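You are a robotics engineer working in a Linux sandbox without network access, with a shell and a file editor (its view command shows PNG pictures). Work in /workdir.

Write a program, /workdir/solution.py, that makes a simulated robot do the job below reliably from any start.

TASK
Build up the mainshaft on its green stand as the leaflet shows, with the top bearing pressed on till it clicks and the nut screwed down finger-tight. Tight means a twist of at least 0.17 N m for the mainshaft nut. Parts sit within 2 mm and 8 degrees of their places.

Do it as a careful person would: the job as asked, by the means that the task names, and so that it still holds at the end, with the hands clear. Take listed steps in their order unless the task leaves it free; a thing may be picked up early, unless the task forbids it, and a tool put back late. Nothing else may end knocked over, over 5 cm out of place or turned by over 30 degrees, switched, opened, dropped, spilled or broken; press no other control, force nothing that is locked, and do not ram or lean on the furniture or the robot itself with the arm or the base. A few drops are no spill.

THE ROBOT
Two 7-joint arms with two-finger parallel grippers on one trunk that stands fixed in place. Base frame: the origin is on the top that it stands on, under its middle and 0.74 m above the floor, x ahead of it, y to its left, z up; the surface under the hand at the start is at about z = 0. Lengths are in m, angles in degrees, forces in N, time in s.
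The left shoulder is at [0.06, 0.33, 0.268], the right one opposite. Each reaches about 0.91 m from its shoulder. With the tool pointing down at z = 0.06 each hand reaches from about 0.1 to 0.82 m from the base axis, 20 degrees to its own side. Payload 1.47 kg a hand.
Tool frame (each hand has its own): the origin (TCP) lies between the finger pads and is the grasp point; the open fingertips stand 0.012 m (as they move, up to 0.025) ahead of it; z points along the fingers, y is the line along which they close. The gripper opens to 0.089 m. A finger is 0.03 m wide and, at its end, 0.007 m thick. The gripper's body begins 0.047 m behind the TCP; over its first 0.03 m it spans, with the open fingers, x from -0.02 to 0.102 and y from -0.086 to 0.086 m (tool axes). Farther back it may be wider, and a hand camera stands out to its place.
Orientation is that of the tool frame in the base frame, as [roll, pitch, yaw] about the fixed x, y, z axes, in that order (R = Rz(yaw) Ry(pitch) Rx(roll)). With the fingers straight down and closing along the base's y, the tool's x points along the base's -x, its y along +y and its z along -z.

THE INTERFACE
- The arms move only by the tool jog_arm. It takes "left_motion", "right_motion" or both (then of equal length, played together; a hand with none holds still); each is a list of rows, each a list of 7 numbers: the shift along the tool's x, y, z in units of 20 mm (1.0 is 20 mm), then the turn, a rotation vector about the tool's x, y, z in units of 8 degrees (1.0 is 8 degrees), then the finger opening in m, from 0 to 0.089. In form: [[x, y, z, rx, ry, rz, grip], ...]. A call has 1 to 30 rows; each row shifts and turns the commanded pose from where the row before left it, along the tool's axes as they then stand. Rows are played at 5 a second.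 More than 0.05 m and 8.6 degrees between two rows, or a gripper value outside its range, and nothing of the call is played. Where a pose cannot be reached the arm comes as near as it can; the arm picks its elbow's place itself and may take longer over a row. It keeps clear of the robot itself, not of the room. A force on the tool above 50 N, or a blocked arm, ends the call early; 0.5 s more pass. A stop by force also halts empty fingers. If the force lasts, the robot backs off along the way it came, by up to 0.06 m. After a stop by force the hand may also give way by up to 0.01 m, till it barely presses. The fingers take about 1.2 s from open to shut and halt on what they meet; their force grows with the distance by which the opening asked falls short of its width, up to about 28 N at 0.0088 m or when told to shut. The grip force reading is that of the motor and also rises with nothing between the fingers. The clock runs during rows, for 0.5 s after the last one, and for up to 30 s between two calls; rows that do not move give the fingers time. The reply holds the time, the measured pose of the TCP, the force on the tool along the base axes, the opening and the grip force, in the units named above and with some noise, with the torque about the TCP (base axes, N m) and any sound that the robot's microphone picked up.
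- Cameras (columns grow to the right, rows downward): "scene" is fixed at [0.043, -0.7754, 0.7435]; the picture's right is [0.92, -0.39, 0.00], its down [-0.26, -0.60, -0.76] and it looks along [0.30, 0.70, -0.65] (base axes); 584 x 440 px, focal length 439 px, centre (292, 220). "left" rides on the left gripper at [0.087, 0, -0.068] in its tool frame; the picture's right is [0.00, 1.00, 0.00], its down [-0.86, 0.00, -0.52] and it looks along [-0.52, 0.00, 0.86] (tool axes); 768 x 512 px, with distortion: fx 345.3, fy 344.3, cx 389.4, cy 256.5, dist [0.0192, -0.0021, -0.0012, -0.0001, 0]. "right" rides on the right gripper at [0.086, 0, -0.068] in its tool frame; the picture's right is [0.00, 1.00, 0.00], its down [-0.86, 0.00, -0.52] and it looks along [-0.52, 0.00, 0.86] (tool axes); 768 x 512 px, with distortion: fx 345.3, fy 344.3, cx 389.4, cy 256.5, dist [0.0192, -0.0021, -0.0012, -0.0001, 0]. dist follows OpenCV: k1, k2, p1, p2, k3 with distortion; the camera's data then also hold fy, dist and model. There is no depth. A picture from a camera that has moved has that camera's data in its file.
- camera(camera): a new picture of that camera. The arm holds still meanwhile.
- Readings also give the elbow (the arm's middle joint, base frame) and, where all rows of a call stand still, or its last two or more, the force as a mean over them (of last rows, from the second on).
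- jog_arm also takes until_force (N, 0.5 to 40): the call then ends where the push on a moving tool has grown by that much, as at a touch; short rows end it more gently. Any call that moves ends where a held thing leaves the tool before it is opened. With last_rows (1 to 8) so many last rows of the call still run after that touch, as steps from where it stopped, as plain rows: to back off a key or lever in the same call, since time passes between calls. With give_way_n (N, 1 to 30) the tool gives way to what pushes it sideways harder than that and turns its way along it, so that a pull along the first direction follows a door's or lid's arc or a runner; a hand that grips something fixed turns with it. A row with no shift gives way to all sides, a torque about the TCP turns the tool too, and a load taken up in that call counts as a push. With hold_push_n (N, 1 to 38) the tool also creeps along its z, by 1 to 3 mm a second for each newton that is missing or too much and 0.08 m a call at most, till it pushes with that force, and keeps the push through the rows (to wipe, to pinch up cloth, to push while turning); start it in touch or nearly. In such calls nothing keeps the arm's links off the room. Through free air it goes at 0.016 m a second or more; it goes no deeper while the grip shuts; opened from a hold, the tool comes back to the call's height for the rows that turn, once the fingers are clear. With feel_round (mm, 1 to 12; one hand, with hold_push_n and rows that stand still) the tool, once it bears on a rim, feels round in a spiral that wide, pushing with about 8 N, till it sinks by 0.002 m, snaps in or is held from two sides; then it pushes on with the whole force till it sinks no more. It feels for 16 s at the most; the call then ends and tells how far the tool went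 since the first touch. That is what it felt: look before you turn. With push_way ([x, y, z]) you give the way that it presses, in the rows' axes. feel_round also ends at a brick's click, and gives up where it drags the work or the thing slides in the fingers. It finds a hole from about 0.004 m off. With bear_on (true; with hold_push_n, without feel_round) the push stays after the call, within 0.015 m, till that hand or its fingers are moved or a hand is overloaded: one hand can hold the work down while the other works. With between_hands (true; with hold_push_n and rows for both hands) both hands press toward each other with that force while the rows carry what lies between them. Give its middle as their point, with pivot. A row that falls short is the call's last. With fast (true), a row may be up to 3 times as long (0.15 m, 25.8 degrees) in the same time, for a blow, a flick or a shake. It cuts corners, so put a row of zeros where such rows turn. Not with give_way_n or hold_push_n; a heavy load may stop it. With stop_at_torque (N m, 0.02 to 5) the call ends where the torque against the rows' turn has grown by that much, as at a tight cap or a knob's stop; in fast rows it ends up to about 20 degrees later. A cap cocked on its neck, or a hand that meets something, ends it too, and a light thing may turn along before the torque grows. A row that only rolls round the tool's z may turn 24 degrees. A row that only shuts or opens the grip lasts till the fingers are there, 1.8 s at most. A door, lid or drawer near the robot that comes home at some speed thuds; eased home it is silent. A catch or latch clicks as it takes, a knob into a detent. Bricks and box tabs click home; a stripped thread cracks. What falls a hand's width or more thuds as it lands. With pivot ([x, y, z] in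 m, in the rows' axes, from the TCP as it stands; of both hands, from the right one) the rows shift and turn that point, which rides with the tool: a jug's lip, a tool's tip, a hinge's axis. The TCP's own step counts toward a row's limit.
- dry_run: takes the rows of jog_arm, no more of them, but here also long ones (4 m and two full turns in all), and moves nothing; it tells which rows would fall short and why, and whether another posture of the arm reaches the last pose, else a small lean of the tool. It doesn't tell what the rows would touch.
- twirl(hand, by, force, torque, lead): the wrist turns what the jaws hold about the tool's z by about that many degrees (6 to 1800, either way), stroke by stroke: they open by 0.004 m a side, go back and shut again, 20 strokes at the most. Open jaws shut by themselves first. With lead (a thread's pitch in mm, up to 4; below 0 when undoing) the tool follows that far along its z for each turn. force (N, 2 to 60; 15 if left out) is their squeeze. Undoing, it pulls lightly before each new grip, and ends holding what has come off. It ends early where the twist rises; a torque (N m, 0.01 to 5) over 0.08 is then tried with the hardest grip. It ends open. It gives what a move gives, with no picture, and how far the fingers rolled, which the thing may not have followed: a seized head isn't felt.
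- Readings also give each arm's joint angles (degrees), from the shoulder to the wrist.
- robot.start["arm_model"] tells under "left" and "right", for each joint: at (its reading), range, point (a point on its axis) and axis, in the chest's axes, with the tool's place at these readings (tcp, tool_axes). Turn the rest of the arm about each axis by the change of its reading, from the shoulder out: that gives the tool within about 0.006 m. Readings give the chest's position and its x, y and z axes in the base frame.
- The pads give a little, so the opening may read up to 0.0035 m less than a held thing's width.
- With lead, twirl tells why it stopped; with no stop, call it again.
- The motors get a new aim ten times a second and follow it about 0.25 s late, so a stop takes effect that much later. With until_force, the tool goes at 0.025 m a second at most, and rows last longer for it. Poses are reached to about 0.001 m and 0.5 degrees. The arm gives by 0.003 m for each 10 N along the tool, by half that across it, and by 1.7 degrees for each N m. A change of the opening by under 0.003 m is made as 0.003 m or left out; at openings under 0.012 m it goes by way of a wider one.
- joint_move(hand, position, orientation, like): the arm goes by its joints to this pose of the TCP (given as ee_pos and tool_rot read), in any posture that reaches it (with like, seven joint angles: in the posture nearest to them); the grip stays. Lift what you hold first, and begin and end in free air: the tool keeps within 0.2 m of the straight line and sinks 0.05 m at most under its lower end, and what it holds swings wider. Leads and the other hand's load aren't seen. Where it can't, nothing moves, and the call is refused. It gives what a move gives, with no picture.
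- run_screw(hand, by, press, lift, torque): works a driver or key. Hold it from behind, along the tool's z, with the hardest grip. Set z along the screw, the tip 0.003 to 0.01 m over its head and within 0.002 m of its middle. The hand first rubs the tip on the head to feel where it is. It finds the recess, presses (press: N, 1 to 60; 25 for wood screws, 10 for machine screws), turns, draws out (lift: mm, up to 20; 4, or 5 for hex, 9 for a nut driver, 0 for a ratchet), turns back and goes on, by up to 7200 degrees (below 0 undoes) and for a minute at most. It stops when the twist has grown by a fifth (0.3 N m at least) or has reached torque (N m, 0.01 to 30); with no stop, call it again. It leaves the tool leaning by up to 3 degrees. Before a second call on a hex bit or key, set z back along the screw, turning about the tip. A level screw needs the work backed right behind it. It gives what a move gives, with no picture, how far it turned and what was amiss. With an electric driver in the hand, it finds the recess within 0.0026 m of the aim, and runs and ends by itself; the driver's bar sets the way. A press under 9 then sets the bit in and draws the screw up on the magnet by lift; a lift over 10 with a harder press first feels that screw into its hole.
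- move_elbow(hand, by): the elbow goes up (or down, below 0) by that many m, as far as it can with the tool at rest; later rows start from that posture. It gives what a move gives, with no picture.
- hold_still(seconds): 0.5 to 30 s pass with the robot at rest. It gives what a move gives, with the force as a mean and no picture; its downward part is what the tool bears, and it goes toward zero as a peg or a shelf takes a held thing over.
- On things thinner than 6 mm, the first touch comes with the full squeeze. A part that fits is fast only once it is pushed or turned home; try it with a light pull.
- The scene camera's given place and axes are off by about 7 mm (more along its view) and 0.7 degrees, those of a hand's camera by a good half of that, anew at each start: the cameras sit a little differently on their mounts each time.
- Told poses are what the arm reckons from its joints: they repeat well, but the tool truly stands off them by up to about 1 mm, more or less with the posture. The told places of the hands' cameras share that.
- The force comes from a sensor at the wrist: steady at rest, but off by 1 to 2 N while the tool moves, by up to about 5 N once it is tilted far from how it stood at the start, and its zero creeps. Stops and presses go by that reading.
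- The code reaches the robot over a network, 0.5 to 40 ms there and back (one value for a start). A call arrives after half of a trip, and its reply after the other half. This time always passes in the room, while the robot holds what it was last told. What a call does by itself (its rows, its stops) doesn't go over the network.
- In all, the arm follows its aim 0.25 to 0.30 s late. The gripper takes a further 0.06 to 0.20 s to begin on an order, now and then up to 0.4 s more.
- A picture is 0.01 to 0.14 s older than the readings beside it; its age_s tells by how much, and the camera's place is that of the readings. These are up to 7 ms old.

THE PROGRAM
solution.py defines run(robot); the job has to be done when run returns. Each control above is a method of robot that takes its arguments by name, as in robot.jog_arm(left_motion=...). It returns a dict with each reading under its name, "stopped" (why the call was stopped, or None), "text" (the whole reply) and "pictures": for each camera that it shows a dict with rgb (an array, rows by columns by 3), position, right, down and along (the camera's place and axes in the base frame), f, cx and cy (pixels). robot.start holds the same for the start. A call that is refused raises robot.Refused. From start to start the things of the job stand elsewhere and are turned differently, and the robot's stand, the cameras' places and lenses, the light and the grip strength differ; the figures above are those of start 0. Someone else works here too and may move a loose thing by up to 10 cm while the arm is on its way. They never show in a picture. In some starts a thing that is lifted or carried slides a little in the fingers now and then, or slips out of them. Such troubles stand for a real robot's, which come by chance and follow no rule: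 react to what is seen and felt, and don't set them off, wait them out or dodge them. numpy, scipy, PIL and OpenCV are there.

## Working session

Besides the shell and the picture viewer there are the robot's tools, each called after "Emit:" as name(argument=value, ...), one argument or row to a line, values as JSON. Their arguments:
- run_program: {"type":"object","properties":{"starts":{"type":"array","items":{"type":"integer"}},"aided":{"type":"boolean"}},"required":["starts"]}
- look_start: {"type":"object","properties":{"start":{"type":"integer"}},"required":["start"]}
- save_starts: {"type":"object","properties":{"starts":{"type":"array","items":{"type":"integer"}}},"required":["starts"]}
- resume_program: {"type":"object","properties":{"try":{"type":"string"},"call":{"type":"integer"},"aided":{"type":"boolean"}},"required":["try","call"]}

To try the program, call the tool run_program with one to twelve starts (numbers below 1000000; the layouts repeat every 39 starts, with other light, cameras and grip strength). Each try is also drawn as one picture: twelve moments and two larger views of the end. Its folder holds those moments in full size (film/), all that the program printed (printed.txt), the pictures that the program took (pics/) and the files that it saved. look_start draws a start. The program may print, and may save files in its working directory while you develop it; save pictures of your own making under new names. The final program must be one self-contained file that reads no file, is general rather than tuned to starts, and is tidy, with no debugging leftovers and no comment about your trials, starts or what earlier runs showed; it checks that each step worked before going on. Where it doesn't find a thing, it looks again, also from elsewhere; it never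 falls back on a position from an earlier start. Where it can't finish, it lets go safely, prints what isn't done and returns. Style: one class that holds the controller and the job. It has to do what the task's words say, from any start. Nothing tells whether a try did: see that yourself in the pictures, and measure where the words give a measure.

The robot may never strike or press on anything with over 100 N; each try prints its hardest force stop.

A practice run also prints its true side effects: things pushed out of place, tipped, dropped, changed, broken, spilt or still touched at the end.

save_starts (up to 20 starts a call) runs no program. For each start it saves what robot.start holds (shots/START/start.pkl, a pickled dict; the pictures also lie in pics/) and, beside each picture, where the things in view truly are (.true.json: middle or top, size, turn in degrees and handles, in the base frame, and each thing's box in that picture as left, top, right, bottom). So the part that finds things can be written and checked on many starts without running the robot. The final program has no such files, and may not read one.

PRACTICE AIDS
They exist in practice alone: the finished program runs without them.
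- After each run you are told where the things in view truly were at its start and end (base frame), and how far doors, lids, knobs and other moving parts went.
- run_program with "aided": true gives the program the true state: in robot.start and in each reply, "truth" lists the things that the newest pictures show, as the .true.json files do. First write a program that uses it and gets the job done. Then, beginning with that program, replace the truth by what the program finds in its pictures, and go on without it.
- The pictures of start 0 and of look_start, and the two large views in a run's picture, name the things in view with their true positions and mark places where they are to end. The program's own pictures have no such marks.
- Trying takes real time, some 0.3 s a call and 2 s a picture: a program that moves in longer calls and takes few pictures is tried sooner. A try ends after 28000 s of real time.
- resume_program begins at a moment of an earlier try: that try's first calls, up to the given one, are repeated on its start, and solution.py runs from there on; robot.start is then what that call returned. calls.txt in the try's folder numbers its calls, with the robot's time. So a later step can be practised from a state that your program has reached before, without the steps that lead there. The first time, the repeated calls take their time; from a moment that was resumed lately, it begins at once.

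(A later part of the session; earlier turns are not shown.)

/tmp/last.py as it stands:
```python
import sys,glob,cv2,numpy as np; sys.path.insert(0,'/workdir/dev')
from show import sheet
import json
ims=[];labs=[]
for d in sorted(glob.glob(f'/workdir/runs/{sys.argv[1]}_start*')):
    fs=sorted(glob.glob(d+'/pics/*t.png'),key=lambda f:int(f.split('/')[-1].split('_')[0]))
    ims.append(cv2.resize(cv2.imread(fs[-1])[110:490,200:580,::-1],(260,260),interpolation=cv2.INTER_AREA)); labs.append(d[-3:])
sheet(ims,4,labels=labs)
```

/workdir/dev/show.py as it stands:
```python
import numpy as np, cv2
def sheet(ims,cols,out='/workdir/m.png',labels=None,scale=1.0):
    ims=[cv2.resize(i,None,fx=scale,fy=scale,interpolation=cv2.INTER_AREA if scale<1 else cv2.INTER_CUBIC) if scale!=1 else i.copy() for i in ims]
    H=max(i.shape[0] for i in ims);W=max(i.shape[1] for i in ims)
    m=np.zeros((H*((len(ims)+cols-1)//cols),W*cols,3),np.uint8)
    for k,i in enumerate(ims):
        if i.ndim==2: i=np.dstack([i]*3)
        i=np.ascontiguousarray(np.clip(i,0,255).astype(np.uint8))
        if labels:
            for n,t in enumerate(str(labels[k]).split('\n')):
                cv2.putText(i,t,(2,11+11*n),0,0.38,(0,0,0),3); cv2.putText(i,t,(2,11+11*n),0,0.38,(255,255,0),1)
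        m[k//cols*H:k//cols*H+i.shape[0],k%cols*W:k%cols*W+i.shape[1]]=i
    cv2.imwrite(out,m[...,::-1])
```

```bash
cd /workdir; python /tmp/last.py 068; md5sum solution.py dev/final_v5.py runs/068_start323/solution.py
```

```text
cd9daa1895abab172d9ed0808bc9dfab  solution.py
cd9daa1895abab172d9ed0808bc9dfab  dev/final_v5.py
cd9daa1895abab172d9ed0808bc9dfab  runs/068_start323/solution.py
```

View /workdir/m.png

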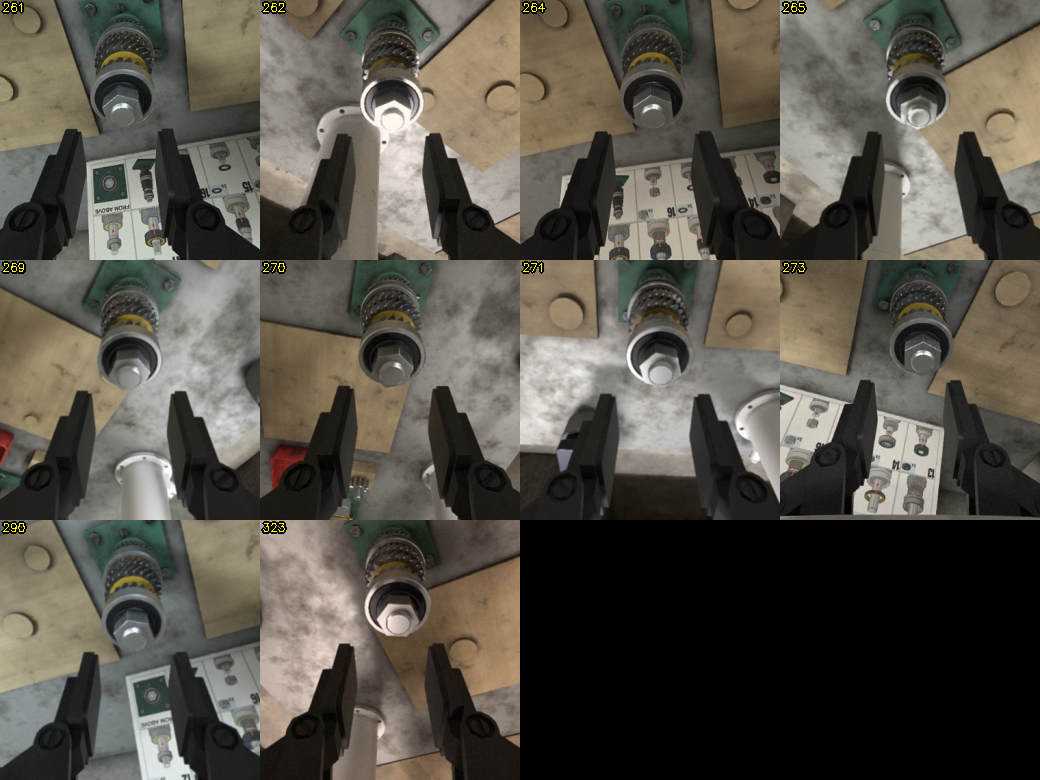

